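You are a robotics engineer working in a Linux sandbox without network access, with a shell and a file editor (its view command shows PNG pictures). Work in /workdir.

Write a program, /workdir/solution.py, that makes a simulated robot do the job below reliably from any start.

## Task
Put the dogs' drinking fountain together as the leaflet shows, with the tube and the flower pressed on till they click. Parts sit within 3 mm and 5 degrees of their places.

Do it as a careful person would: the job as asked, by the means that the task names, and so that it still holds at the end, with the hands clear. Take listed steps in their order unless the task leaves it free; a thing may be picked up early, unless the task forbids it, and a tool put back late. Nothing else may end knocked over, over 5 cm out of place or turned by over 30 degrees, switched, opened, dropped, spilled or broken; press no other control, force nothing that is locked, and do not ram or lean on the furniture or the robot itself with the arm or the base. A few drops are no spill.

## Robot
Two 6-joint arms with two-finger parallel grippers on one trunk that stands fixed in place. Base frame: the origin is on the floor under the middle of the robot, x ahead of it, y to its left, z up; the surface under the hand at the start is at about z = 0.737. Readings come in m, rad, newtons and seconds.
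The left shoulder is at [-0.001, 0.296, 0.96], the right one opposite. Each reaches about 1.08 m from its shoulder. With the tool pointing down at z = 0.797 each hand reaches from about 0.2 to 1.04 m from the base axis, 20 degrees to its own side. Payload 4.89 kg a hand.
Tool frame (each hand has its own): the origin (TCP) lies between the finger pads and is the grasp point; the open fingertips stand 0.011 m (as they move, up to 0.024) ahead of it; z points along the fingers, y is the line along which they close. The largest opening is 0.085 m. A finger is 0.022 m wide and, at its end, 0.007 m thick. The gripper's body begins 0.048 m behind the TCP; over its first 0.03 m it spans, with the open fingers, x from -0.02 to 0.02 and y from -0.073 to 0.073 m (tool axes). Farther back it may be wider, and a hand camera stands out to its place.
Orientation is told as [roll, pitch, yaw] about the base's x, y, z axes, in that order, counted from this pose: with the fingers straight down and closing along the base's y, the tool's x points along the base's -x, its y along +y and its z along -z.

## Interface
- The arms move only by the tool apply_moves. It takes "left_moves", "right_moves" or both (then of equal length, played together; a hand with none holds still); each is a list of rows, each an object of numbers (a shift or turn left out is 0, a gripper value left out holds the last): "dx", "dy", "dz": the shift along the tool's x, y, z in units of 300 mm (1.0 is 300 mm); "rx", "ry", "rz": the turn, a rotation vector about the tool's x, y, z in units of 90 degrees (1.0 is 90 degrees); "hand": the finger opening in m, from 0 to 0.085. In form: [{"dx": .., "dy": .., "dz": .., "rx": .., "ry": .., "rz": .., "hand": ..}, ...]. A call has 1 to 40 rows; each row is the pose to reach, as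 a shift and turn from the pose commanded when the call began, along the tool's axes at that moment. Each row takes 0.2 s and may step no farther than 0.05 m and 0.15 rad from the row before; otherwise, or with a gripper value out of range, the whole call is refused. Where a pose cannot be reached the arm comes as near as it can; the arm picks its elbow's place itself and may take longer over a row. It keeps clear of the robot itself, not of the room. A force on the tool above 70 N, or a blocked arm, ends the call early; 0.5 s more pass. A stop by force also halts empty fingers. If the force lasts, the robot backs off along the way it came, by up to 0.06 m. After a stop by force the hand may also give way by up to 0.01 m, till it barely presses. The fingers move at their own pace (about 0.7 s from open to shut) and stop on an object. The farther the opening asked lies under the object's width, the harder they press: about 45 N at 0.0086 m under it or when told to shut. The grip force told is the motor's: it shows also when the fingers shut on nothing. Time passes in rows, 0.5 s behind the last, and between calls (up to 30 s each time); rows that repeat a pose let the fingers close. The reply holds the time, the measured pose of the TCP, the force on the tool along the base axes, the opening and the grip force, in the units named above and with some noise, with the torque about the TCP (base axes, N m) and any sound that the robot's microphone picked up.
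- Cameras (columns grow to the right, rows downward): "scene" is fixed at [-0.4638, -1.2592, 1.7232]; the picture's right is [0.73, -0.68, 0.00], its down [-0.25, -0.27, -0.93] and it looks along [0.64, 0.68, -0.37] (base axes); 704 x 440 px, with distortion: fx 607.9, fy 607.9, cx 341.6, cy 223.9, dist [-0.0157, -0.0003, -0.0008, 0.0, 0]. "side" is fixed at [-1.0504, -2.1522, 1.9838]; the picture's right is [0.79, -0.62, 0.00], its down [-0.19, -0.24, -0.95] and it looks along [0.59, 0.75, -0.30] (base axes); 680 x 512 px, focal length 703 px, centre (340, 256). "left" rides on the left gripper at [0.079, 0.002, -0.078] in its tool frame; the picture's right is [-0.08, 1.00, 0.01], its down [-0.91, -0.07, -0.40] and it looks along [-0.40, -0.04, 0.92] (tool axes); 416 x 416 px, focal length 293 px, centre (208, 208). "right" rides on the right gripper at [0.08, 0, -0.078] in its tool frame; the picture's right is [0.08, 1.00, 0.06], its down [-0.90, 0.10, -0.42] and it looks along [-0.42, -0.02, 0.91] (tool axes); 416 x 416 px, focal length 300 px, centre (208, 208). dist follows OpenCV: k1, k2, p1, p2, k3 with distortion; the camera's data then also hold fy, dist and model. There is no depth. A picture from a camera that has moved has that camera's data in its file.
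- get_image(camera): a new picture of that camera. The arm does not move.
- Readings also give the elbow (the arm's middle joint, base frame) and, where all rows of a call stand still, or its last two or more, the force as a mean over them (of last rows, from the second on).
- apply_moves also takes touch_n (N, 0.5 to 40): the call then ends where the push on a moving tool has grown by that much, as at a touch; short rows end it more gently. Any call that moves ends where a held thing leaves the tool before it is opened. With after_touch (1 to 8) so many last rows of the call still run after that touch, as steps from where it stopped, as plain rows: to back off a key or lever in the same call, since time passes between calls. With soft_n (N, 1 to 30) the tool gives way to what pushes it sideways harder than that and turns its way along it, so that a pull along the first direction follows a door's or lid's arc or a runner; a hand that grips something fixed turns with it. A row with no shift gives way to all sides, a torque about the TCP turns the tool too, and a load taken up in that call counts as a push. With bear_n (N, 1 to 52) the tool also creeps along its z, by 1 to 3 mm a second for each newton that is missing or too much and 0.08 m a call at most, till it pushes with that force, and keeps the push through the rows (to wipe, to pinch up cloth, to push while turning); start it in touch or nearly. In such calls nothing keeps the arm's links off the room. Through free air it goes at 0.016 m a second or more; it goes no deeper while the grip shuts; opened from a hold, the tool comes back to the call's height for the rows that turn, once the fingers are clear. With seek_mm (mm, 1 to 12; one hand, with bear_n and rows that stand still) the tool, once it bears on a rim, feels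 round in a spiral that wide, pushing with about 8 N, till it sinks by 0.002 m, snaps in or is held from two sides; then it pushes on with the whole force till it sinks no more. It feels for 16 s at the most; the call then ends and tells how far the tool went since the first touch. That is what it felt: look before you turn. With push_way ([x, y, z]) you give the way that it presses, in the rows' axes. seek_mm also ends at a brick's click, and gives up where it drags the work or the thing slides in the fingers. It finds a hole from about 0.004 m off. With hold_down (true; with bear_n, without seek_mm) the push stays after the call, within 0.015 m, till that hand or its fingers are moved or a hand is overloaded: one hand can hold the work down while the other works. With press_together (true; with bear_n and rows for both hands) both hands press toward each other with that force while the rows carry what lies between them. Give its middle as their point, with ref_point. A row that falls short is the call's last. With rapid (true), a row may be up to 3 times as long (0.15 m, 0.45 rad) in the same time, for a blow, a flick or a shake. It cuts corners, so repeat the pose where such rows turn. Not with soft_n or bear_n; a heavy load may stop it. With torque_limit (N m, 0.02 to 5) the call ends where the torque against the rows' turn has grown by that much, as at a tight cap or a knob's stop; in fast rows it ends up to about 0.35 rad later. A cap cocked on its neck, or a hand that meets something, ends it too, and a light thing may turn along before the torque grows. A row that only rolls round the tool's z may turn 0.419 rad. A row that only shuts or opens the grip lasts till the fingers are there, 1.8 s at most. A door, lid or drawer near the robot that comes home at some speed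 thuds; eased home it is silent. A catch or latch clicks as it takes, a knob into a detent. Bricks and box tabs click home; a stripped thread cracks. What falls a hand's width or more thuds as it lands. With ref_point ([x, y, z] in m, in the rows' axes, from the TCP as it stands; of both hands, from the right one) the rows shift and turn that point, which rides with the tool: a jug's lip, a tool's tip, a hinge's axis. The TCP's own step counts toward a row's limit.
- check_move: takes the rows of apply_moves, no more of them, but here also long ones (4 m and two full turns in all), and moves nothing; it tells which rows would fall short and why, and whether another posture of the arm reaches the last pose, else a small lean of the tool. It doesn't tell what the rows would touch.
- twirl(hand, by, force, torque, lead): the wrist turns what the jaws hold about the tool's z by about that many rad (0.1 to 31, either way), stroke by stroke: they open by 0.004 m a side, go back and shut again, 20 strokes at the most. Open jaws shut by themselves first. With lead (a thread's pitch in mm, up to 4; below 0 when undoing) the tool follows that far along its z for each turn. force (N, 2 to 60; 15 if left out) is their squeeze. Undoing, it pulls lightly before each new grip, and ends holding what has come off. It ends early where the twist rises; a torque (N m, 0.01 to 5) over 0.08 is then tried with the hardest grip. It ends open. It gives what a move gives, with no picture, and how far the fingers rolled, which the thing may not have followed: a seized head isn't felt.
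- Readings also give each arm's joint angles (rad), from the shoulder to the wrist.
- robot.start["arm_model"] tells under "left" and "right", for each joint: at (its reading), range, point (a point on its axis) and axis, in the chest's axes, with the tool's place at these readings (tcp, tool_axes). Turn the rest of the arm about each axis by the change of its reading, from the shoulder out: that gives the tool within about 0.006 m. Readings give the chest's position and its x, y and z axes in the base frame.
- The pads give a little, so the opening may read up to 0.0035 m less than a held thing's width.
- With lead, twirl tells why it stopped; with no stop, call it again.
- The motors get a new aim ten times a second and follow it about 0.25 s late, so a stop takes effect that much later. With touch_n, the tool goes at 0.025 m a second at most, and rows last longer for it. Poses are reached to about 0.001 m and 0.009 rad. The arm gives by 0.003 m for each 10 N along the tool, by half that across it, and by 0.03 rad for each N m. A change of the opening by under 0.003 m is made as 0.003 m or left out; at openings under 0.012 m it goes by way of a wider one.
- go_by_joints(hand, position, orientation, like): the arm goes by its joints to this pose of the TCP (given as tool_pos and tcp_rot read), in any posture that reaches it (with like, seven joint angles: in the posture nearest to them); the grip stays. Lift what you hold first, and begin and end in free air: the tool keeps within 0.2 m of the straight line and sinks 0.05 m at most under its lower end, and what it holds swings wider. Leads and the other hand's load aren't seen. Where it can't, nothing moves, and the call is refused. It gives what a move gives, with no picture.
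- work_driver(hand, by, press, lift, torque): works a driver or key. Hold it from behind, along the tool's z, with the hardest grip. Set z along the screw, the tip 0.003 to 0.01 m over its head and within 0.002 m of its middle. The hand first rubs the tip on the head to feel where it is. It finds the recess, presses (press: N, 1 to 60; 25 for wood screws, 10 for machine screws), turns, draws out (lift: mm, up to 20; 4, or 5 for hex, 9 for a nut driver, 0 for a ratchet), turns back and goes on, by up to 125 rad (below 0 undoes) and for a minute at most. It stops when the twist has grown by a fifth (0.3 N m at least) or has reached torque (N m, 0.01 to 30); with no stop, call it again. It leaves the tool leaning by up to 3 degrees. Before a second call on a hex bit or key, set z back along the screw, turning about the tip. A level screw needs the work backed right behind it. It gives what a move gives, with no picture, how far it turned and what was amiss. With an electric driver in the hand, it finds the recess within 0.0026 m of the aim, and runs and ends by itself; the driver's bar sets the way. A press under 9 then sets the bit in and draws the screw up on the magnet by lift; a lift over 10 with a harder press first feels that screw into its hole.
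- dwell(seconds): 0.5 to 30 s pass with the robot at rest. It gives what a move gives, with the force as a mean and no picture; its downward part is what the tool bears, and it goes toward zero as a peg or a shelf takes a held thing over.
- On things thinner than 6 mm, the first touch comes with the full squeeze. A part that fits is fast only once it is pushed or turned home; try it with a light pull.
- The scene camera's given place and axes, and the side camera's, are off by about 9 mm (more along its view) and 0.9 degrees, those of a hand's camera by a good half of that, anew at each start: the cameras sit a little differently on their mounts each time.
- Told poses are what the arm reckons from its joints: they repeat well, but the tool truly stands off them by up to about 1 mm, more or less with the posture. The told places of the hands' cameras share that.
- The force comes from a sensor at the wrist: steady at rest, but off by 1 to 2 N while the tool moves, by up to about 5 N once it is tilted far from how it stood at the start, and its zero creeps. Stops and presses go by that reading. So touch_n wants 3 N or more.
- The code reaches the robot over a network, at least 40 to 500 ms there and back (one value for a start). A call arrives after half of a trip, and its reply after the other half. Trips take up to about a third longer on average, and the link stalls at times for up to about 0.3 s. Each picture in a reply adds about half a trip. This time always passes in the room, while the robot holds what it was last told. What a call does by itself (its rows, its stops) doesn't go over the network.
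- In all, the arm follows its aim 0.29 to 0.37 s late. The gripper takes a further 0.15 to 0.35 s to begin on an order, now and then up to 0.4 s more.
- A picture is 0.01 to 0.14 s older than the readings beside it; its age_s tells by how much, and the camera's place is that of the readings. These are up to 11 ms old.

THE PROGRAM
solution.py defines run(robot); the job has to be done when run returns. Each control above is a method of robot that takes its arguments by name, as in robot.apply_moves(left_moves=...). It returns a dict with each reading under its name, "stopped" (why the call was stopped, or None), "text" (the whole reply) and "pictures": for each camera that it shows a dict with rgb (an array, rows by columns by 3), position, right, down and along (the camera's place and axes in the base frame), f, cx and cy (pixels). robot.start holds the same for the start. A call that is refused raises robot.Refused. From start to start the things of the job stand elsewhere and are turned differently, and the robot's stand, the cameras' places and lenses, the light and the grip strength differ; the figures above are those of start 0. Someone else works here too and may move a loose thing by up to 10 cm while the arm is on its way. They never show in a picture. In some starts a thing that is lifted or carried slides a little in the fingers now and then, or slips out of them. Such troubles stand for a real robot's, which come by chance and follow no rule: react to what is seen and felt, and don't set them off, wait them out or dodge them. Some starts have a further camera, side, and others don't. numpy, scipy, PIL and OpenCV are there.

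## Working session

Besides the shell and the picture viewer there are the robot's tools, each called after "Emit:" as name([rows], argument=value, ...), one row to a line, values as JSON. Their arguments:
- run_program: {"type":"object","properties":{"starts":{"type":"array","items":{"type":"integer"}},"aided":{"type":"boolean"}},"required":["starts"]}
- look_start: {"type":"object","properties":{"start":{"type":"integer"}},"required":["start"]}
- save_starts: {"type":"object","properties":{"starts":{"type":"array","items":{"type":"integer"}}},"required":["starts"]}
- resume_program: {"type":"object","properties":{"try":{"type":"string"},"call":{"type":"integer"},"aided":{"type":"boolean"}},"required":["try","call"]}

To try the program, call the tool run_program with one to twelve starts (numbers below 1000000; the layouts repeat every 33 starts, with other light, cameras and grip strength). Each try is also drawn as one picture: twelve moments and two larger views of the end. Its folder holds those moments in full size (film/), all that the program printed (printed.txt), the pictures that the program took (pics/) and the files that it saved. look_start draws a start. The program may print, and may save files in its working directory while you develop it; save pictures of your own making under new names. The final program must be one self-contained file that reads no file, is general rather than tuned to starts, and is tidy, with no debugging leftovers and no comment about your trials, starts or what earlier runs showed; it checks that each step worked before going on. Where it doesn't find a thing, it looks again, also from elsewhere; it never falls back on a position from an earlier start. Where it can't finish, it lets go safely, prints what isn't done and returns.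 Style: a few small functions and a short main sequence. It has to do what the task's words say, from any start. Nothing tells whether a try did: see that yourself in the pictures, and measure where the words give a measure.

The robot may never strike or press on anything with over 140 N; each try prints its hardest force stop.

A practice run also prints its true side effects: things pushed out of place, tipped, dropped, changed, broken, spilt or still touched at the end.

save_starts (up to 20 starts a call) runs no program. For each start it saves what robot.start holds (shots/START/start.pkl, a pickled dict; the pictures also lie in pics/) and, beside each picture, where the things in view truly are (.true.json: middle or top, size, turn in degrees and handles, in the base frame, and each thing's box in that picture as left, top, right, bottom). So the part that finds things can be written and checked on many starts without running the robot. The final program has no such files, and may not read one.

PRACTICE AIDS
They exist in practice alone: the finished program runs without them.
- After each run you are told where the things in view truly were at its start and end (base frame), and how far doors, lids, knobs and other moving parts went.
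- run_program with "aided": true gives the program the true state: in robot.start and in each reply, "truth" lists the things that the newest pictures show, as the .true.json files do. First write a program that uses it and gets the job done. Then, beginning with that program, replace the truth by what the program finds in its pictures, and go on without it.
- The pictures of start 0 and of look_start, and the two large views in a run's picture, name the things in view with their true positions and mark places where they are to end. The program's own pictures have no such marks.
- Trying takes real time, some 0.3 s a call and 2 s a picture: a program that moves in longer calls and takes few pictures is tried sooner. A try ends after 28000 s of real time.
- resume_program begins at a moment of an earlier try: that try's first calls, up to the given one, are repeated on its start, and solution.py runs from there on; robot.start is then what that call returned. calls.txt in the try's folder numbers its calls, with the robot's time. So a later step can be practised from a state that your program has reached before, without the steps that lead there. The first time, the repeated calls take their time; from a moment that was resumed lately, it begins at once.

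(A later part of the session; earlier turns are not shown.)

```bash
cd /workdir; ls dev runs; cat dev/p1_vision.py
```

```text
dev:
build.sh
clean.py
dbg.py
ex1.py
ex2.py
ex3.py
ex4.py
ex5.py
geo.py
lib0.py
m.png
m2.png
mont.py
p1_vision.py
p2_arm.py
p3_task.py
p9_debug.py
rect.py
room.py
t1.py
t2.py
t3.py
truth.py
util.py

runs:
003_start0
004_start0
005_start15
006_start15
007_start15
008_start15
009_start15
"""Puts the dogs' drinking fountain together in the order of its leaflet."""
from itertools import product

import cv2
import numpy as np
from scipy.spatial.transform import Rotation

MM = 0.001
DEG = np.pi / 180
UP = np.array([0.0, 0.0, 1.0])
DOWN = np.diag([-1.0, 1.0, -1.0])
TABLE = 0.737       # rough height of the table top; the cameras measure it
BOARD = 8 * MM      # thickness of the boards that parts may stand on


# ---------------------------------------------------------------- parts

class Part:
    """A round part; lengths are given in mm and kept in m.

    rings: its shape as (inner radius, outer radius, bottom, top[, depth of petals]), upward from its foot
    hue, light: its colour's direction from grey in degrees, or else its range of log brightness against the table
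    grip: the width to hold, its height, the lowest height for a fingertip, and how far under the width to close
    seat, entry: the height of its foot over the table when it is home, and where it first meets the fountain
    mate: the part that it has to be centred on
    """

    def __init__(self, name, rings, hue=None, light=(-9, 9), grip=(0, 0, 0, 0), seat=0, entry=0, mate=None,
                 clicks=False):
        self.name, self.hue, self.light, self.mate, self.clicks = name, hue, light, mate, clicks
        self.rings = np.array([(*ring, 0)[:5] for ring in rings]) * MM
        self.radius = (self.rings[:, 1] + self.rings[:, 4]).max()
        self.height = self.rings[:, 3].max()
        self.width, self.grip_height, self.grip_floor, self.squeeze = np.array(grip) * MM
        self.seat, self.entry = seat * MM, entry * MM
        self.pose = None


BASIN = Part('basin', ((80.5, 84, 5.5, 79.6), (72, 80.5, 10, 46.6), (0, 72, 6, 10), (22.3, 29, 10, 14.3)), hue=132)
PUMP = Part('pump', ((0, 21.4, 0.8, 30), (0, 4.3, 32, 42.5)), light=(-9, -0.25),
            grip=(43, 22, 11, 9), seat=6, entry=15)
FOAM = Part('foam sleeve', ((22.1, 28.9, 0.8, 23.5),), hue=-85,
            grip=(58, 15, 7, 1.2), seat=14.5, entry=38, mate=PUMP)
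TUBE = Part('riser tube', ((0, 7.4, 0, 72), (0, 4.3, 72, 81)), light=(-9, 0.05),
            grip=(15, 58, 30, 15), seat=38, entry=50, mate=PUMP, clicks=True)
HOLDER = Part('filter holder', ((74, 78, 0, 14), (13, 74, 0, 4), (8, 13, 4, 27.5)),
              grip=(26, 20, 8, 10), seat=46.6, entry=120)
CARTRIDGE = Part('cartridge', ((13.5, 28.9, 0.8, 17.3),), hue=-172,
                 grip=(58, 12, 4.5, 8), seat=50.6, entry=120, mate=HOLDER)
DISH = Part('drinking dish', ((81.9, 85, 6.4, 13.5), (15, 81, 6.4, 9.7), (8, 15, 9.7, 31)),
            grip=(30, 24, 13, 10), seat=73.3, entry=120)
FLOWER = Part('flower', ((0, 24.6, 15, 22.6, 2.6), (0, 9.1, 22.6, 25.8), (0, 2.6, 27.5, 28)), hue=8,
              grip=(50, 19, 7, 10), seat=110, entry=120, mate=DISH, clicks=True)
LEAFLET = (PUMP, FOAM, TUBE, HOLDER, CARTRIDGE, DISH, FLOWER)


class Trouble(Exception):
    """A step did not work out."""


# ---------------------------------------------------------------- geometry

def frame(position=(0, 0, 0), axes=np.eye(3)):
    pose = np.eye(4)
    pose[:3, :3], pose[:3, 3] = axes, position
    return pose


def turn(vector):
    return Rotation.from_rotvec(vector).as_matrix()


def nudged(pose, step):
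    """The pose shifted and turned along its own axes."""
    return pose @ frame(step[:3], turn(step[3:]))


def shifted(pose, shift):
    return frame(shift) @ pose


def carried(pose, points):
    return points @ pose[:3, :3].T + pose[:3, 3]


def unit(vectors):
    return vectors / (np.linalg.norm(vectors, axis=-1, keepdims=True) + 1e-12)


def apart(one, other):
    """The level distance between two poses."""
    return np.linalg.norm(one[:2, 3] - other[:2, 3])


def tilt(pose):
    return np.arccos(pose[2, 2].clip(-1, 1))


def first(items):
    return items[0]


def circle(radius, height, angles, petals=0.0):
    radius = radius + petals * np.cos(6 * angles)
    return np.c_[radius * np.cos(angles), radius * np.sin(angles), np.full(len(angles), height)]


def hidden(points, eye, part, margin=-0.3 * MM):
    """Which points the part hides from the eye; all in the part's frame."""
    ray = eye - points + 1e-9
    nearest = -(points[:, :2] * ray[:, :2]).sum(1) / (ray[:, :2] ** 2).sum(1)
    result = np.zeros(len(points), bool)
    for inner, outer, bottom, top, petals in part.rings:
        faces = (np.array([[bottom - margin], [top + margin]]) - points[:, 2]) / ray[:, 2]
        enter, leave = np.sort(faces, axis=0).clip(0, 1)
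        x, y, _ = (points + np.array([enter, leave, nearest.clip(enter, leave)])[..., None] * ray).T
        radii = np.hypot(x, y) - petals * np.cos(6 * np.arctan2(y, x))
        result |= (leave > enter) & (radii.min(1) < outer + margin) & (radii.max(1) > inner - margin)
    return result


def outline(part, eye, spacing):
    """Points and tangents of the part's edges as the eye sees them; all in the part's frame."""
    rims, points, tangents = set(), [], []
    for inner, outer, bottom, top, petals in part.rings:
        rims |= {(radius, height, wave) for radius, wave in ((inner, 0), (outer, petals))
                 for height in (bottom, top) if radius}
        if not petals and np.hypot(*eye[:2]) > outer:
            flanks = np.arctan2(eye[1], eye[0]) + np.array([-1, 1]) * np.arccos(outer / np.hypot(*eye[:2]))
            for height in np.arange(bottom + spacing, top - spacing / 2, spacing):
                points.append(circle(outer, height, flanks))
                tangents.append([UP, UP])
    for radius, height, petals in sorted(rims):
        angles = np.linspace(0, 2 * np.pi, int(3 + 6 * radius / (1 + radius / 0.06) / spacing), endpoint=False)
        points.append(circle(radius, height, angles, petals))
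        tangents.append(unit(circle(radius, height, angles + 0.01, petals) - points[-1]))
    points, tangents = np.vstack(points), np.vstack(tangents)
    shown = ~hidden(points, eye, part)
    return points[shown], tangents[shown]


def fingertip(gap):
    """How far the fingertips stand ahead of the TCP at this opening."""
    return np.sqrt(0.057 ** 2 - (gap / 2 - 0.005) ** 2) - 0.0325


# ---------------------------------------------------------------- seeing

def sample(image, pixels, border=0):
    maps = pixels.astype(np.float32).reshape(-1, pixels.shape[-2], 2)
    values = cv2.remap(image, maps, None, cv2.INTER_LINEAR, borderValue=border)
    return values.reshape(pixels.shape[:-1] + image.shape[2:])


def camera_pose(picture):
    axes = np.array([picture['right'], picture['down'], picture['along']]).T
    return frame(picture['position'], Rotation.from_matrix(axes).as_matrix())


class View:
    """A hand camera's picture, with its edge directions and the pixels that the gripper leaves free."""

    def __init__(self, picture, mount, correction, gap):
        told = camera_pose(picture)
        self.told, self.camera = told, told @ correction
        self.focal, self.centre = picture['f'], np.array([picture['cx'], picture['cy']]) - 0.5
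        self.image = cv2.GaussianBlur(np.asarray(picture['rgb'], np.float32), (0, 0), 0.8)
        dx, dy = (cv2.Scharr(self.image, -1, i, 1 - i) / 32 for i in (1, 0))
        xx, yy, xy = (dx * dx).sum(2), (dy * dy).sum(2), (dx * dy).sum(2)
        self.noise = float(np.sqrt(np.percentile(xx + yy, 40)) + 0.3)
        self.edges = np.dstack([xx - yy, 2 * xy]) / (xx + yy + (2.5 * self.noise) ** 2)[..., None]
        self.free = np.zeros(xx.shape, np.float32)
        self.free[4:-4, 4:-4] = 1
        self.tool = told @ np.linalg.inv(mount)
        self.blank_gripper(self.tool, gap)

    def blank_gripper(self, tool, gap):
        tip, pad = fingertip(gap), gap / 2 - MM
        sections = [(0.012, pad, pad + 0.013, tip + MM), (0.014, pad, pad + 0.023, tip - 0.036),
                    (0.019, pad, pad + 0.034, tip - 0.048), (0.02, 0.006, 0.07, -0.06)]
        for side, pair in product((-1, 1), zip(sections, sections[1:])):
            self.blank(carried(tool, np.array([(x, side * y, z) for half, near, far, z in pair
                                               for x in (-half, half) for y in (near, far)])))
        self.blank(carried(tool, np.array(list(product((-0.021, 0.021), (-0.05, 0.05), (-0.046, -0.06))))))

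    def blank(self, points):
        cv2.fillConvexPoly(self.free, cv2.convexHull(self.project(points).round().astype(np.int32)), 0)

    def project(self, points, camera=None):
        camera = self.camera if camera is None else camera
        local = (points - camera[:3, 3]) @ camera[:3, :3]
        return local[..., :2] / local[..., 2:].clip(0.005) * self.focal + self.centre

    def contour(self, part, pose, others=(), spacing=2.5 * MM):
        """The part's visible edge points in its own frame, with their normals in the picture."""
        eye = self.camera[:3, 3]
        points, tangents = outline(part, carried(np.linalg.inv(pose), eye), spacing)
        for other in others:
            into = np.linalg.inv(other.pose)
            shown = ~hidden(carried(into @ pose, points), carried(into, eye), other, MM)
            points, tangents = points[shown], tangents[shown]
        along = self.project(carried(pose, points + tangents * 1e-4)) - self.project(carried(pose, points))
        return points, unit(along[:, ::-1] * (1, -1))

    def agreement(self, points, normals):
        """The summed fit of the picture's edges to these, and the number of them in sight."""
        if not len(normals):
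            return np.zeros((2,) + points.shape[:-2])
        pixels = self.project(points)
        wanted = np.c_[normals[:, 0] ** 2 - normals[:, 1] ** 2, 2 * normals[:, 0] * normals[:, 1]]
        free = sample(self.free, pixels)
        return np.array([((sample(self.edges, pixels) * wanted).sum(-1) * free).sum(-1), free.sum(-1)])

    def likeness(self, part):
        """Which pixels have the part's colour, taking the table for grey."""
        logs = np.log(self.image + 4)
        light = logs.mean(2)
        tint = logs - light[..., None]
        red, green, blue = np.moveaxis(tint - np.median(tint[self.free > 0], axis=0), 2, 0)
        colour = red - green + 1j * (blue - (red + green) / 2)
        light -= np.median(light[self.free > 0])
        if part.hue is None:
            return np.float32((abs(colour) < 0.25) & (light > part.light[0]) & (light < part.light[1]))
        return np.float32((abs(colour) > 0.18) & (abs(np.angle(colour / np.exp(1j * part.hue * DEG))) < 35 * DEG))

    def trace(self, part, pose, others, reach):
        """Pairs the part's edge points with the nearest strong edges within reach pixels."""
        points, normals = self.contour(part, pose, others)
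        if not len(points):
            return points, normals, normals, np.zeros(0)
        pixels = self.project(carried(pose, points))
        steps = np.arange(-reach - 1, reach + 1.01, 0.2)
        lines = pixels[:, None] + steps[:, None] * normals[:, None]
        colours = sum(sample(self.image, lines + k * normals[:, None, ::-1] * (1, -1)) for k in (-1.5, 0, 1.5)) / 3
        slope, steps = np.linalg.norm(colours[:, 8:] - colours[:, :-8], axis=2) / 1.6, steps[5:-5]
        peaks = slope[:, 1:-1] * (slope[:, 1:-1] >= np.maximum(slope[:, 2:], slope[:, :-2]))
        strength = peaks ** 2 / (peaks ** 2 + (3 * self.noise) ** 2)
        best = (strength * np.exp(-(steps / reach) ** 2)).argmax(1)
        pixels = pixels + steps[best, None] * normals
        return points, normals, pixels, strength[np.arange(len(best)), best] * (sample(self.free, pixels) > 0.99)


def support(views, part, pose, others=(), shifts=np.zeros((1, 3)), spacing=2.5 * MM):
    """How well the pictures bear out the part at this pose, from 0 to 1, for each of the shifts."""
    total = 0
    for view in views:
        points, normals = view.contour(part, pose, others, spacing)
        total = total + view.agreement(carried(pose, points) + shifts[:, None], normals)
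    return total[0] / (total[1] + 0.05 / spacing)


def grid(reach, step, heights=(0,)):
    line = np.arange(-reach, reach + step / 2, step)
    return np.array(list(product(line, line, heights)))


def robust_step(misfit, weights, drift, slack, scale):
    """A Gauss-Newton step that shrinks the misfit (px) and keeps drift + step within about slack."""
    errors = misfit(np.zeros(len(slack)))
    jacobian = np.array([(misfit(1e-6 * way) - errors) / 1e-6 for way in np.eye(len(slack))]).T
    step = np.zeros(len(slack))
    for _ in range(6):
        weighted = jacobian.T * 0.1 * weights / (1 + ((errors + jacobian @ step) / scale) ** 2)
        step = -np.linalg.solve(weighted @ jacobian + np.diag(slack ** -2.0), weighted @ errors + drift / slack ** 2)
    return step


def refine(views, part, pose, slack, others=(), reaches=(4, 3, 2, 1.5)):
    """Fits the pose to the pictures' edges; slack is its freedom along and about its own axes."""
    drift = np.zeros(6)
    for reach in reaches:
        traces = [view.trace(part, pose, others, reach) for view in views]

        def misfit(step):
            return np.concatenate([((view.project(carried(nudged(pose, step), points)) - pixels) * normals).sum(1)
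                                   for view, (points, normals, pixels, _) in zip(views, traces)])

        step = robust_step(misfit, np.concatenate([trace[3] for trace in traces]), drift, np.array(slack), reach / 4)
        pose, drift = nudged(pose, step), drift + step
    return pose


def freedom(sideways, height, tilt=0.0, spin=0.0):
    """Slack for refine, from mm and degrees."""
    return np.array([sideways * MM] * 2 + [height * MM] + [tilt * DEG] * 2 + [spin * DEG]) + 1e-6


def spins(part, pose):
    return [nudged(pose, (0, 0, 0, 0, 0, spin * DEG)) for spin in (range(0, 60, 10) if part is FLOWER else (0,))]


def match(views, part, poses, shifts, slack, others=()):
    """The best of the poses under any of the shifts, refined, and its support."""
    scores = np.array([support(views, part, pose, others, shifts, 4 * MM) for pose in poses])
    i, j = np.unravel_index(scores.argmax(), scores.shape)
    pose = refine(views, part, shifted(poses[i], shifts[j]), slack, others)
    return pose, support(views, part, pose, others)[0]


def body_points(part):
    """A few points inside the part's largest ring."""
    volumes = (part.rings[:, 1] ** 2 - part.rings[:, 0] ** 2) * (part.rings[:, 3] - part.rings[:, 2])
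    inner, outer, bottom, top, _ = part.rings[volumes.argmax()]
    points = circle(0.4 * inner + 0.6 * outer, 0, np.arange(10) * 2.4)
    points[:, 2] = np.linspace(bottom, top, 12)[1:-1]
    return points


def search(views, part, poses, reach, heights, others=(), play=3):
    """The part's likeliest pose within reach of the poses, and its support; play is the heights' doubt in mm."""
    colours = [view.likeness(part) for view in views]
    tile, finds = grid(0.045, 0.003, heights), []
    for pose, corner in product(poses, grid(np.ceil(reach / 0.09 - 0.5) * 0.09, 0.09)):
        pose = shifted(pose, corner)
        pixels = [view.project(carried(pose, body_points(part)) + tile[:, None]) for view in views]
        free = np.array([sample(view.free, places) for view, places in zip(views, pixels)])
        like = np.array([sample(colour, places) for colour, places in zip(colours, pixels)])
        shifts = tile[(like * free).sum((0, 2)) > 0.6 * free.sum((0, 2)) + 1]
        if len(shifts):
            scores = support(views, part, pose, others, shifts, 7 * MM)
            finds.append((scores.max(), shifted(pose, shifts[scores.argmax()])))
    finds = [match(views, part, spins(part, pose), grid(0.003, 0.0015), freedom(5, play, 0, 20), others)
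             for _, pose in sorted(finds, key=lambda find: -find[0])[:8]]
    return max(finds, key=lambda find: find[1], default=(None, 0))


def solve_mount(views, sightings, guess, doubt):
    """The camera's true place on its bracket, and the basin's pose, from its sightings in the views."""
    prior = state = np.r_[np.zeros(6), guess[:3, 3]]
    slack = np.r_[[0.01] * 3, [0.02] * 3, [doubt] * 3]
    for reach in (2, 3, 2, 1.5):
        traces = [view.trace(BASIN, pose, (), reach) for view, pose in zip(views, sightings)]

        def misfit(step):
            new = state + step
            return np.concatenate([((view.project(points + new[6:], nudged(view.told, new[:6])) - pixels)
                                    * normals).sum(1) for view, (points, normals, pixels, _) in zip(views, traces)])

        for scale in (10, reach / 4):
            state = state + robust_step(misfit, np.concatenate([trace[3] for trace in traces]),
                                        state - prior, slack, scale)
        sightings = [frame(state[6:])] * len(views)
        for view in views:
            view.camera = nudged(view.told, state[:6])
    return nudged(np.eye(4), state[:6]), frame(state[6:])
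```

```bash
cd /workdir; cat dev/p2_arm.py; cat dev/p9_debug.py; cat dev/build.sh
```

```text
# ---------------------------------------------------------------- arms

def leaning(heading, lean):
    """Tool axes with the camera facing the heading and the fingers tipped that way by lean."""
    return turn(heading * UP) @ turn((0, -lean, 0)) @ DOWN


def raised(pose, height):
    """The pose lifted to at least this height."""
    return shifted(pose, max(0, height - pose[2, 3]) * UP)


class Arm:
    """One arm with its gripper and camera; aim is the commanded pose, pose the measured one."""

    def __init__(self, robot, side):
        self.robot, self.side, self.sign = robot, side, 1 if side == 'left' else -1
        self.shoulder = np.add(robot.start['arm_model'][side]['point'][0], robot.start['chest position'])
        self.clicked = False
        self.read(robot.start)
        self.aim, self.correction = self.pose, np.eye(4)
        self.mount = np.linalg.inv(self.pose) @ camera_pose(robot.start['pictures'].get(side) or self.picture())

    def read(self, reply):
        self.pose = frame(reply[f'{self.side}_tool_pos'],
                          Rotation.from_euler('xyz', reply[f'{self.side}_tcp_rot']).as_matrix() @ DOWN)
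        self.gap, self.stopped = reply[f'{self.side}_finger_gap'], reply['stopped'] or ''
        self.force = np.array(reply[f'{self.side}_force'])
        self.clicked |= any(sound in str(reply.get('heard')) for sound in ('snap', 'click'))

    def picture(self):
        return self.robot.get_image(camera=self.side)['pictures'][self.side]

    def look(self):
        return View(self.picture(), self.mount, self.correction, self.gap)

    def rows(self, poses, step):
        """Rows for apply_moves that lead from the commanded pose straight through the poses."""
        rows = []
        for begin, end in zip((self.aim,) + poses, poses):
            shift = end[:3, 3] - begin[:3, 3]
            twist = Rotation.from_matrix(end[:3, :3] @ begin[:3, :3].T).as_rotvec()
            count = int(max(np.linalg.norm(shift) / step, np.linalg.norm(twist) / 0.13)) + 1
            for share in np.arange(1, count + 1) / count:
                pose = frame(begin[:3, 3] + share * shift, turn(share * twist) @ begin[:3, :3])
                local = np.linalg.inv(self.aim) @ pose
                values = np.r_[local[:3, 3] / 0.3, Rotation.from_matrix(local[:3, :3]).as_rotvec() / (90 * DEG)]
                rows.append(dict(zip(('dx', 'dy', 'dz', 'rx', 'ry', 'rz'), values.tolist())))
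        return rows

    def play(self, rows, **options):
        self.read(self.robot.apply_moves(**{f'{self.side}_moves': rows}, **options))

    def move(self, *poses, gap=None, step=0.04):
        """Moves through free air; raises Trouble if the arm is stopped or falls short."""
        rows = self.rows(poses, step)
        if len(rows) > 40 and len(poses) > 1:
            self.move(*poses[:-1], gap=gap, step=step)
            return self.move(poses[-1], step=step)
        self.play(rows if gap is None else [dict(row, hand=float(gap)) for row in rows])
        miss = self.pose[:3, 3] - poses[-1][:3, 3]
        if self.stopped or np.linalg.norm(miss) > 8 * MM:
            self.aim = self.pose
            raise Trouble(self.stopped or f'the {self.side} arm fell short')
        askew = abs(self.pose[:3, :3] - poses[-1][:3, :3]).max() > 0.012
        self.aim = self.pose if askew or np.linalg.norm(miss) > 1.5 * MM else shifted(poses[-1], 0.25 * miss)

    def feel(self, pose, newtons, step=3 * MM):
        """Moves toward the pose until the push has grown by so many newtons; tells whether it did."""
        begin, way = self.aim[:3, 3], unit(pose[:3, 3] - self.aim[:3, 3])
        self.play(self.rows((pose,), max(step, (pose[:3, 3] - begin) @ way / 39)), touch_n=newtons)
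        if self.stopped and 'as much as was asked' not in self.stopped:
            self.aim = self.pose
            raise Trouble(self.stopped)
        self.aim = frame(begin + way * ((self.pose[:3, 3] - begin) @ way), pose[:3, :3]) if self.stopped else pose
        return bool(self.stopped)

    def set_gap(self, gap):
        self.play([{'hand': float(np.clip(gap, 0, 0.085))}])

    def bearing(self, point):
        """The heading of the arm's plane when its wrist is over the point."""
        x, y, _ = point - self.shoulder
        return np.arctan2(y, x) + self.sign * np.arcsin(min(1, 0.134 / np.hypot(x, y)))

    def posture(self, pose):
        """The distance from shoulder to wrist and the roll of the last joint at this pose."""
        wrist = pose[:3, 3] - 0.242 * pose[:3, 2]
        across = turn(self.bearing(wrist) * UP)[:, 1]
        link = unit(np.cross(pose[:3, 2], across))
        stretch = np.linalg.norm(wrist - 0.1 * link + self.sign * 0.134 * across - self.shoulder)
        return stretch, np.arctan2(link @ pose[:3, 1], -link @ pose[:3, 0])

    def reaches(self, *poses):
        return all(0.24 < stretch < 0.803 and abs(roll) < 2.7 for stretch, roll in map(self.posture, poses))

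    def viewpoint(self, target, distance, swing=0.0, lean=0.0):
        """A pose in reach, as near to this swing and lean as may be, that aims the camera at the target."""
        for share, lean in product((1, 0.6, 0.3, 0), np.arange(lean, 46 * DEG, 5 * DEG)):
            axes = leaning(self.bearing(target) + share * swing, lean)
            pose = frame(target - axes @ (self.mount[:3, 3] + distance * self.mount[:3, 2]), axes)
            if self.reaches(pose):
                return pose
        raise Trouble(f'the {self.side} hand cannot look at {target.round(2)}')


def gripper_points(gap):
    """Points on the outside of fingers, gripper, camera and wrist, in the tool frame."""
    tip, pad = fingertip(gap), gap / 2
    corners = [(0.011, pad, tip), (0.011, pad + 0.008, tip), (0.008, pad + 0.013, tip - 0.008),
               (0.012, pad + 0.019, tip - 0.026), (0.016, pad + 0.028, tip - 0.042),
               (0.02, 0.06 + 0.3 * pad, -0.055), (0.04, 0.045, -0.08), (0.06, 0.06, -0.2)]
    points = [(x * i, y * j, z) for x, y, z in corners for i in (-1, 0, 1) for j in (-1, 1)]
    return np.array(points + [(x, y, -0.042 - 0.43 * x) for x in (0.06, 0.072, 0.085, 0.1) for y in (-0.025, 0, 0.025)])


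def clearance(points, parts):
    """The least distance of the points from the parts, taken to be solid down to the table."""
    least = 0.02
    for part in parts:
        x, y, z = carried(np.linalg.inv(part.pose), points).T
        inner, outer, bottom, top, petals = part.rings.T[..., None]
        radial = np.maximum(inner - np.hypot(x, y), np.hypot(x, y) - outer - petals)
        axial = z - top if tilt(part.pose) < 20 * DEG else np.maximum(z - top, bottom - z)
        least = min(least, np.maximum(radial, axial).min())
    return least


def hold(part, lean):
    """The tool's pose in the part's frame when it grips the part with this lean."""
    depth = (part.grip_height - part.grip_floor - 0.011 * abs(np.sin(lean))) / np.cos(lean)
    axes = leaning(0, lean)
    return frame(part.grip_height * UP - axes[:, 2] * (fingertip(part.width) - np.clip(depth, 2 * MM, 16 * MM)), axes)


def opening(part):
    return part.width + 18 * MM


# ---- development wrapper
import pickle as _pk, sys as _sys, traceback as _tb
np.set_printoptions(precision=1, suppress=True, linewidth=170)
_LOG, _TRUE, _OUT = [], {}, []
_NAMES = {'basin': 'fountain basin', 'fountain': 'fountain basin', 'pump': 'fountain pump', 'cartridge': 'carbon cartridge', 'flower': 'flower spout'}
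def _p(*a): _OUT.append(' '.join(map(str, a)))
_print = print
def print(*a): _p('PRINT', *a); _print('[call %d]' % len(_LOG), *a)
def _who(n=2):
    f = _sys._getframe(n); out = []
    while f and f.f_code.co_name != 'run':
        if f.f_code.co_name not in ('play', 'picture', 'look', 'w', 'call', '<listcomp>', '<lambda>'): out.append(f.f_code.co_name)
        f = f.f_back
    return '<'.join(out[:3])
class _Rec:
    def __init__(s, robot):
        s.r, s.start, s.Refused = robot, robot.start, robot.Refused
        for t in robot.start.get('truth') or []: _TRUE[t['name']] = t
    def __getattr__(s, name):
        def call(**k):
            r = getattr(s.r, name)(**k); _LOG.append((name, k, r))
            if r.get('pictures'):
                for t in r.get('truth') or []: _TRUE[t['name']] = t
            if name == 'apply_moves':
                h = 'left' if 'left_moves' in k else 'right'; st = r['stopped'] or ''
                _p('#%d' % len(_LOG), '%.0fs' % r['t'], h[0], _who(), np.array(r[h + '_tool_pos']) * 1000, np.array(r[h + '_tcp_rot']) / DEG, 'F', np.array(r[h + '_force']), 'gap %.1f %.0fN' % (r[h + '_finger_gap'] * 1000, r[h + '_grasp_force']), {a: b for a, b in k.items() if 'moves' not in a} or '', 'TOUCH' if 'as was asked' in st else st, *[l for l in r['text'].split('\n') if not l.startswith(('t:', 'left_', 'right_', 'chest', 'left joints', 'right joints', 'stopped'))])
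            return r
        return call
def _show(part, pose):
    if pose is None: return 'None'
    t = _TRUE.get(_NAMES.get(part.name, part.name)); s = '%s tilt %.1f' % (pose[:3, 3] * 1000, tilt(pose) / DEG)
    H = {'basin': 80, 'fountain': 80, 'pump': 44, 'foam sleeve': 24, 'riser tube': 82, 'filter holder': 28, 'cartridge': 18, 'drinking dish': 32, 'flower': 28}[part.name]
    if t: s += ' err %s ttilt %s' % ((pose[:3, 3] + pose[:3, 2] * H / 2000 - t['centre']) * 1000, t['tilt'])
    return s
_FITS = []
def _wrap(name, fmt):
    f = globals().get(name)
    def w(*a, **k):
        r = f(*a, **k); who = _who()
        if not who.startswith(('search', 'match')):
            _p('   @%d' % len(_LOG), name, who.split('<')[0], fmt(r, *a))
            if name in ('match', 'search', 'refine'): _FITS.append((len(_LOG), who, a[0], a[1], r if name == 'refine' else r[0]))
            if not _KEEP: _FITS.clear()
        return r
    if f: globals()[name] = w
_KEEP = False
_wrap('match', lambda r, v, p, *a: '%s %.2f %s' % (p.name, r[1], _show(p, r[0])))
_wrap('search', lambda r, v, p, *a: '%s %.2f %s' % (p.name, r[1], _show(p, r[0])))
_wrap('refine', lambda r, v, p, *a: '%s %s' % (p.name, _show(p, r)))
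_wrap('solve_mount', lambda r, v, *a: '%s %s basin %s %s' % (r[0][:3, 3] * 1000, Rotation.from_matrix(r[0][:3, :3]).as_rotvec() * 1000, _show(BASIN, r[1]), [round(float(support([x], BASIN, r[1])[0]), 2) for x in v]))
_wrap('plan', lambda r, b, p, *a: p.name + ' ' + ('None' if r is None else 'cost %.0f %s lean %.0f' % (r[0], r[1].side, r[2] / DEG)))
_wrap('check_grip', lambda r, v, p, g: '%s before %.2f %s' % ('SAME' if r is g else 'SLID', support([v], p, v.tool @ g)[0], _show(p, v.tool @ g)))
_wrap('seated', lambda r, *a: str(r))
_run = run
def run(robot):
    try: _run(_Rec(robot))
    except Exception:
        print(_tb.format_exc()); raise
    finally:
        if not _KEEP:
            _pk.dump((robot.start, _LOG), open('log.pkl', 'wb')); open('log.txt', 'w').write('\n'.join(_OUT) + '\n')
cd /workdir/dev; cat p1_vision.py p2_arm.py p3_task.py > clean.py; cat clean.py p9_debug.py > dbg.py
if [ "$1" = clean ]; then cp clean.py ../solution.py; else cp dbg.py ../solution.py; fi; python3 -c "import dbg"; date
```

```bash
cd /workdir; cat dev/p3_task.py
```

```text
# ---------------------------------------------------------------- the bench

class Bench:
    """Both arms and what is known of the things on the table."""

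    def __init__(self, robot):
        self.left, self.right = self.arms = Arm(robot, 'left'), Arm(robot, 'right')
        self.table = TABLE
        self.fitted = [BASIN]
        for part in (BASIN,) + LEAFLET:
            part.pose = None

    def others(self, part):
        return [other for other in (BASIN,) + LEAFLET if other is not part and other.pose is not None]

    def nearest(self, pose):
        """The arms, the one nearer to the pose first."""
        return sorted(self.arms, key=lambda arm: np.linalg.norm(pose[:3, 3] - arm.shoulder))

    def park(self, arm):
        """Draws the hand back toward its shoulder, out of the other's way and off the wall."""
        way = unit((BASIN.pose[:3, 3] - arm.shoulder) * (1, 1, 0))
        spot = arm.shoulder + 0.4 * way + 0.08 * UP
        if np.linalg.norm(arm.pose[:3, 3] - spot) > 0.02:
            arm.move(self.overhead(arm, arm.aim), frame(spot, leaning(arm.bearing(spot), 0)))

    def overhead(self, arm, pose):
        """The pose lifted clear of all things, and drawn in where that is out of reach."""
        pose = raised(pose, self.table + 0.19)
        excess = max(0, arm.posture(pose)[0] - 0.808)
        return shifted(pose, 1.1 * excess * unit((arm.shoulder - pose[:3, 3]) * (1, 1, 0)))

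    def travel(self, arm, pose, gap=0.085):
        """Takes the empty hand over all things to the pose."""
        self.park(self.left if arm is self.right else self.right)
        if arm.aim[2, 3] < self.table + 0.15:
            arm.move(self.overhead(arm, arm.aim))
        arm.move(self.overhead(arm, arm.aim), self.overhead(arm, pose), pose, gap=gap)

    def view(self, arm, target, distance, swing=0.0, lean=0.0):
        self.travel(arm, arm.viewpoint(target, distance, swing, lean))
        return arm.look()

    def fountain(self):
        """The fitted parts as one shape."""
        shape = Part('fountain', np.vstack([part.rings + part.seat * np.array([0, 0, 1, 1, 0])
                                            for part in self.fitted]) / MM, hue=BASIN.hue)
        shape.pose = BASIN.pose
        return shape

    def set_fountain(self, pose):
        for part in self.fitted:
            part.pose = frame(pose[:3, 3] + part.seat * UP)

    def grounded(self, pose):
        """The pose set exactly on the table or on a board, whichever is nearer."""
        level = self.table + BOARD * (pose[2, 3] > self.table + BOARD / 2)
        return shifted(pose, (level - pose[2, 3]) * UP)


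def find_basin(bench):
    """Turns the hand cameras over the table from where they are until one sees the basin."""
    for heading, arm in product((25, 0, 50, -25), (bench.right, bench.left)):
        arm.move(frame(arm.aim[:3, 3], leaning(-arm.sign * heading * DEG, 20 * DEG)))
        views = [arm.look()]
        eye, along = views[0].camera[:3, 3], views[0].camera[:3, 2]
        middle = frame(eye + along * (TABLE - eye[2]) / along[2])
        pose, score = search(views, BASIN, [middle], 0.4, np.arange(-0.03, 0.031, 0.01), play=10)
        if score > 0.5:
            BASIN.pose = pose
            return
    raise Trouble('the basin was not found')


def calibrate(bench):
    """Views the basin from several sides to find each camera's true mounting and the table's height."""
    for arm, doubt in zip(bench.nearest(BASIN.pose), (1.0, 0.5 * MM)):
        views, sightings = [], []
        for swing, lean in ((0, 35), (60, 20), (30, 0), (-30, 0), (-60, 20)):
            view = bench.view(arm, BASIN.pose[:3, 3] + 0.05 * UP, 0.28, swing * DEG, lean * DEG)
            pose, score = search([view], BASIN, [BASIN.pose], 0.13, np.arange(-0.02, 0.021, 0.008), play=10)
            if score > 0.45:
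                views.append(view)
                sightings.append(refine([view], BASIN, pose, freedom(10, 10, 2)))
        steady = [i for i, pose in enumerate(sightings) if apart(pose, sightings[-1]) < 0.035]
        if len(steady) < 4:
            raise Trouble('the basin did not stay in sight')
        views, sightings = [views[i] for i in steady], [sightings[i] for i in steady]
        arm.correction, pose = solve_mount(views, sightings, BASIN.pose, doubt)
        if min(support([view], BASIN, pose)[0] for view in views) < 0.45:
            raise Trouble('the basin moved while it was measured')
        if doubt > 0.1:
            BASIN.pose, bench.table = pose, pose[2, 3]


def survey(bench, arm, middle, parts, swing=25 * DEG):
    """Looks at the table around middle from two sides and notes which of the parts stand there."""
    views = [bench.view(arm, middle, 0.42, side * swing, 15 * DEG) for side in (-1, 1)]
    for part in sorted(parts, key=lambda part: -part.radius):
        pose, score = search(views, part, [frame(middle)], 0.3, (0, BOARD), bench.others(part), play=0.3)
        if score > 0.45:
            part.pose = pose


def find_parts(bench):
    """Surveys the table beside and before the basin until every loose part has been seen."""
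    for swing, (ahead, aside) in product((25, 45), ((0, 0.2), (-0.07, -0.27), (-0.17, 0), (-0.15, 0.2), (-0.2, -0.25))):
        missing = [part for part in LEAFLET if part.pose is None]
        middle = shifted(BASIN.pose, (ahead, aside, 0))
        if missing:
            survey(bench, bench.nearest(middle)[0], middle[:3, 3], missing, swing * DEG)


def sight(bench, view, part, reach=0.012):
    """Updates a standing part's pose from a close view; tells whether it is still there."""
    pose, score = match([view], part, spins(part, part.pose), grid(reach, 0.0015), freedom(5, 0.1, 0, 20),
                        bench.others(part))
    if score > 0.4:
        part.pose = pose
    return score > 0.4


def sight_fountain(bench, view, held=()):
    """Updates the fountain's pose from a view, in which the held parts may hide it."""
    shape = bench.fountain()
    pose, score = match([view], shape, [shape.pose], grid(0.009, 0.0015), freedom(5, 0.02), held)
    if score < 0.35:
        pose, score = match([view], shape, [shape.pose], grid(0.12, 0.003), freedom(5, 0.02), held)
    if score < 0.35:
        raise Trouble('the basin is not where it was')
    bench.set_fountain(frame((*pose[:2, 3], bench.table)))


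# ---------------------------------------------------------------- planning

def grip_options(bench, arm, part, pose, lean, lift, beyond=0.0):
    """Costs and part poses, turned about the part's axis, for the ways to have it in hand there with this lean."""
    points, obstacles = gripper_points(opening(part)), bench.others(part)
    for spin in range(0, 360, 60 if part is FLOWER else 15):
        turned = nudged(pose, (0, 0, 0, 0, 0, spin * DEG))
        tool = turned @ hold(part, lean)
        above = shifted(tool, (lift - pose[2, 3]) * UP)
        if arm.reaches(tool, above, shifted(above, beyond * turned[:3, 0])):
            outside = carried(tool, points)
            room = min(clearance(outside, obstacles), outside[:, 2].min() - bench.table + 6 * MM)
            if room > 1.5 * MM:
                yield abs(arm.posture(tool)[1]) / DEG / 6 + 3 * max(0, 8 - room / MM), turned


def plan(bench, part, goal, arms):
    """The cheapest way to bring the part to the goal pose: (cost, arm, lean, part's pose, goal pose), or None."""
    plans, lift = [], carry_height(bench)
    for arm, lean in product(arms, np.arange(0, 41, 5) * DEG):
        ends = [min(grip_options(bench, arm, part, pose, lean, lift, beyond), key=first, default=None)
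                for pose, beyond in ((part.pose, 0), (goal, overshoot(part)))]
        if all(ends):
            plans.append((ends[0][0] + ends[1][0] + lean / DEG, arm, lean, ends[0][1], ends[1][1]))
    return min(plans, key=first, default=None)


def carry_height(bench):
    return bench.table + (0.135 if TUBE in bench.fitted else 0.11)


def overshoot(part):
    """How far past the fountain a wide part is held so that the camera sees the basin's rim."""
    return 0.03 if part.radius > 0.05 else 0.0


def free_spot(bench, part):
    """A clear place on the table before the basin, where the other hand can take the part over."""
    def room(spot):
        return min([0.045] + [apart(spot, other.pose) - other.radius - part.radius for other in bench.others(part)])

    spots = circle(0.185, 0, (180 + np.array([0, -15, 15, -30, 30, -45, 45])) * DEG)
    return max((shifted(BASIN.pose, spot) for spot in spots), key=lambda spot: round(room(spot), 3))


# ---------------------------------------------------------------- handling

def pick(bench, arm, part, lean):
    """Grips the part, watching it on the way down, and returns its pose in the tool frame."""
    heading = part.pose[:3, 0]

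    def grasp(above=0.0):
        turns = [nudged(part.pose, (0, 0, 0, 0, 0, spin * DEG)) for spin in range(0, 360, 60 if part is FLOWER else 1)]
        part.pose = max(turns, key=lambda pose: pose[:3, 0] @ heading)
        return shifted(part.pose @ hold(part, lean), above * UP)

    clear = part.height - part.grip_height + 0.028
    bench.travel(arm, grasp(0.1), opening(part))
    for next_height in (clear, clear - 0.005):
        if not sight(bench, arm.look(), part):
            part.pose = None
            raise Trouble(f'the {part.name} is not where it was')
        arm.move(grasp(next_height))
    if arm.feel(grasp(), 5, 5 * MM):
        raise Trouble(f'the fingers met something over the {part.name}')
    arm.set_gap(part.width - part.squeeze)
    view = arm.look()
    if abs(arm.gap - part.width) > 5 * MM or not sight(bench, view, part, 0.003):
        raise Trouble(f'the fingers missed the {part.name}')
    grasp()
    return np.linalg.inv(view.tool) @ part.pose


def check_grip(view, part, grip):
    """The part's pose in the tool frame, measured anew if it has slid in the fingers."""
    pose = view.tool @ grip
    before = support([view], part, pose)[0]
    pivot = frame(part.grip_height * UP)
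    poses = [pose @ nudged(pivot, (0, 0, 0, 0, angle * DEG, 0)) @ np.linalg.inv(pivot) for angle in range(-24, 25, 3)]
    shifts = grid(0.012, 0.0012) @ pose[:3, [0, 2, 1]].T
    slid, score = match([view], part, poses, shifts, np.array([3 * MM, 0.5 * MM, 3 * MM, DEG, 5 * DEG, 5 * DEG]))
    if score < 0.35:
        raise Trouble(f'the {part.name} is not in the fingers')
    return np.linalg.inv(view.tool) @ slid if score > before + 0.04 else grip


def aim_at_seat(bench, arm, part, goal, grip):
    """Measures the part in hand and the fountain in one picture; returns the goal and the grip."""
    view = arm.look()
    grip = check_grip(view, part, grip)
    part.pose = view.tool @ grip
    sight_fountain(bench, view, [part])
    centre = BASIN.pose
    if part.mate:
        centre = refine([view], part.mate, part.mate.pose, freedom(1, 0.02), bench.others(part.mate), (2.5, 2, 1.5))
    return frame((*centre[:2, 3], goal[2, 3]), goal[:3, :3]), grip


def lower(arm, part, home):
    """Lowers the part toward the tool pose home, trying a little to each side where it catches."""
    near = 4 * MM if part.clicks else 2 * MM
    for aside in np.vstack([np.zeros((2, 3)), circle(1.2 * MM, 0, np.arange(6) * 2.1 + 0.5)]):
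        if aside.any():
            arm.move(shifted(raised(home, arm.pose[2, 3] + 1.5 * MM), aside))
        arm.feel(shifted(home, aside - 3 * MM * UP), 6 if arm.stopped or aside.any() else 4, 2.5 * MM)
        if arm.pose[2, 3] - home[2, 3] < near:
            return
    raise Trouble(f'the {part.name} does not go down')


def press(arm, forces):
    """Presses straight down, ever harder, until a click is heard."""
    for newtons in forces:
        if not arm.clicked:
            rest, along = arm.aim, arm.aim[:3, 2]
            give = 0.15 * MM * (UP + along * along[2])
            if not arm.feel(shifted(rest, -give * (newtons + 12)), newtons, MM):
                arm.move(raised(arm.aim, arm.pose[2, 3]))


def release(bench, arm, part):
    if arm.aim[2, 3] < arm.pose[2, 3] - MM:
        arm.move(raised(arm.aim, arm.pose[2, 3]))
    arm.set_gap(part.width + 12 * MM)
    arm.move(bench.overhead(arm, shifted(arm.aim, 0.04 * UP)), step=0.025)


def insert(bench, arm, part, goal, grip):
    """Carries the held part over the fountain, lowers it home and lets go."""
    def tool(height, beyond=0.0):
        return shifted(raised(goal, height), beyond * goal[:3, 0]) @ np.linalg.inv(grip)

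    entry = bench.table + part.entry + 5 * MM
    arm.move(raised(arm.aim @ grip, carry_height(bench)) @ np.linalg.inv(grip), step=0.02)
    arm.move(tool(carry_height(bench), overshoot(part)), step=0.03)
    goal, grip = aim_at_seat(bench, arm, part, goal, grip)
    if carry_height(bench) > entry + 0.03:
        arm.move(tool(carry_height(bench)), tool(entry + 0.012), step=0.02)
        goal, grip = aim_at_seat(bench, arm, part, goal, grip)
    arm.move(tool(entry))
    arm.clicked = False
    lower(arm, part, tool(0))
    if part.clicks:
        press(arm, (14, 22, 30))
    release(bench, arm, part)
    part.pose = goal


def set_down(bench, arm, part, goal, grip):
    """Carries the held part to the goal on the table and lets go."""
    arm.move(raised(arm.aim @ grip, carry_height(bench)) @ np.linalg.inv(grip), step=0.02)
    arm.move(raised(goal, carry_height(bench)) @ np.linalg.inv(grip), step=0.03)
    tool = goal @ np.linalg.inv(check_grip(arm.look(), part, grip))
    arm.move(shifted(tool, 0.025 * UP), step=0.02)
    arm.feel(shifted(tool, -5 * MM * UP), 4)
    release(bench, arm, part)
    part.pose = goal


def seated(bench, arm, part):
    """Looks at the part on the fountain and tells whether it is home."""
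    view = arm.look()
    if part is not DISH:
        sight_fountain(bench, view, [part])
    seat = shifted(BASIN.pose, part.seat * UP)
    shifts = grid(0.004, 0.002, np.arange(0, 0.031, 0.003))
    part.pose, score = match([view], part, spins(part, seat), shifts, freedom(3, 3, 3, 20), bench.others(part))
    return score > 0.35 and np.linalg.norm(part.pose[:3, 3] - seat[:3, 3]) < 3 * MM and tilt(part.pose) < 4 * DEG


def fit(bench, part):
    """Brings one part to its place in the fountain, by way of the other hand where one cannot reach both ends."""
    find_parts(bench)
    if part.pose is None:
        raise Trouble(f'the {part.name} was not found')
    seat = shifted(BASIN.pose, part.seat * UP)
    route = plan(bench, part, seat, bench.arms)
    if route is None:
        route = plan(bench, part, free_spot(bench, part), bench.arms)
        if route is None:
            raise Trouble(f'the {part.name} cannot be reached')
        _, arm, lean, part.pose, goal = route
        set_down(bench, arm, part, goal, pick(bench, arm, part, lean))
        return False
    _, arm, lean, part.pose, goal = route
    insert(bench, arm, part, goal, pick(bench, arm, part, lean))
    seated(bench, arm, part)
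    return True


def run(robot):
    bench = Bench(robot)
    try:
        find_basin(bench)
        calibrate(bench)
        for part in LEAFLET:
            fit(bench, part) or fit(bench, part)
            bench.fitted.append(part)
    except Trouble as trouble:
        print('Not done:', trouble)
        for arm in bench.arms:
            arm.look()
        robot.get_image(camera='scene')
```

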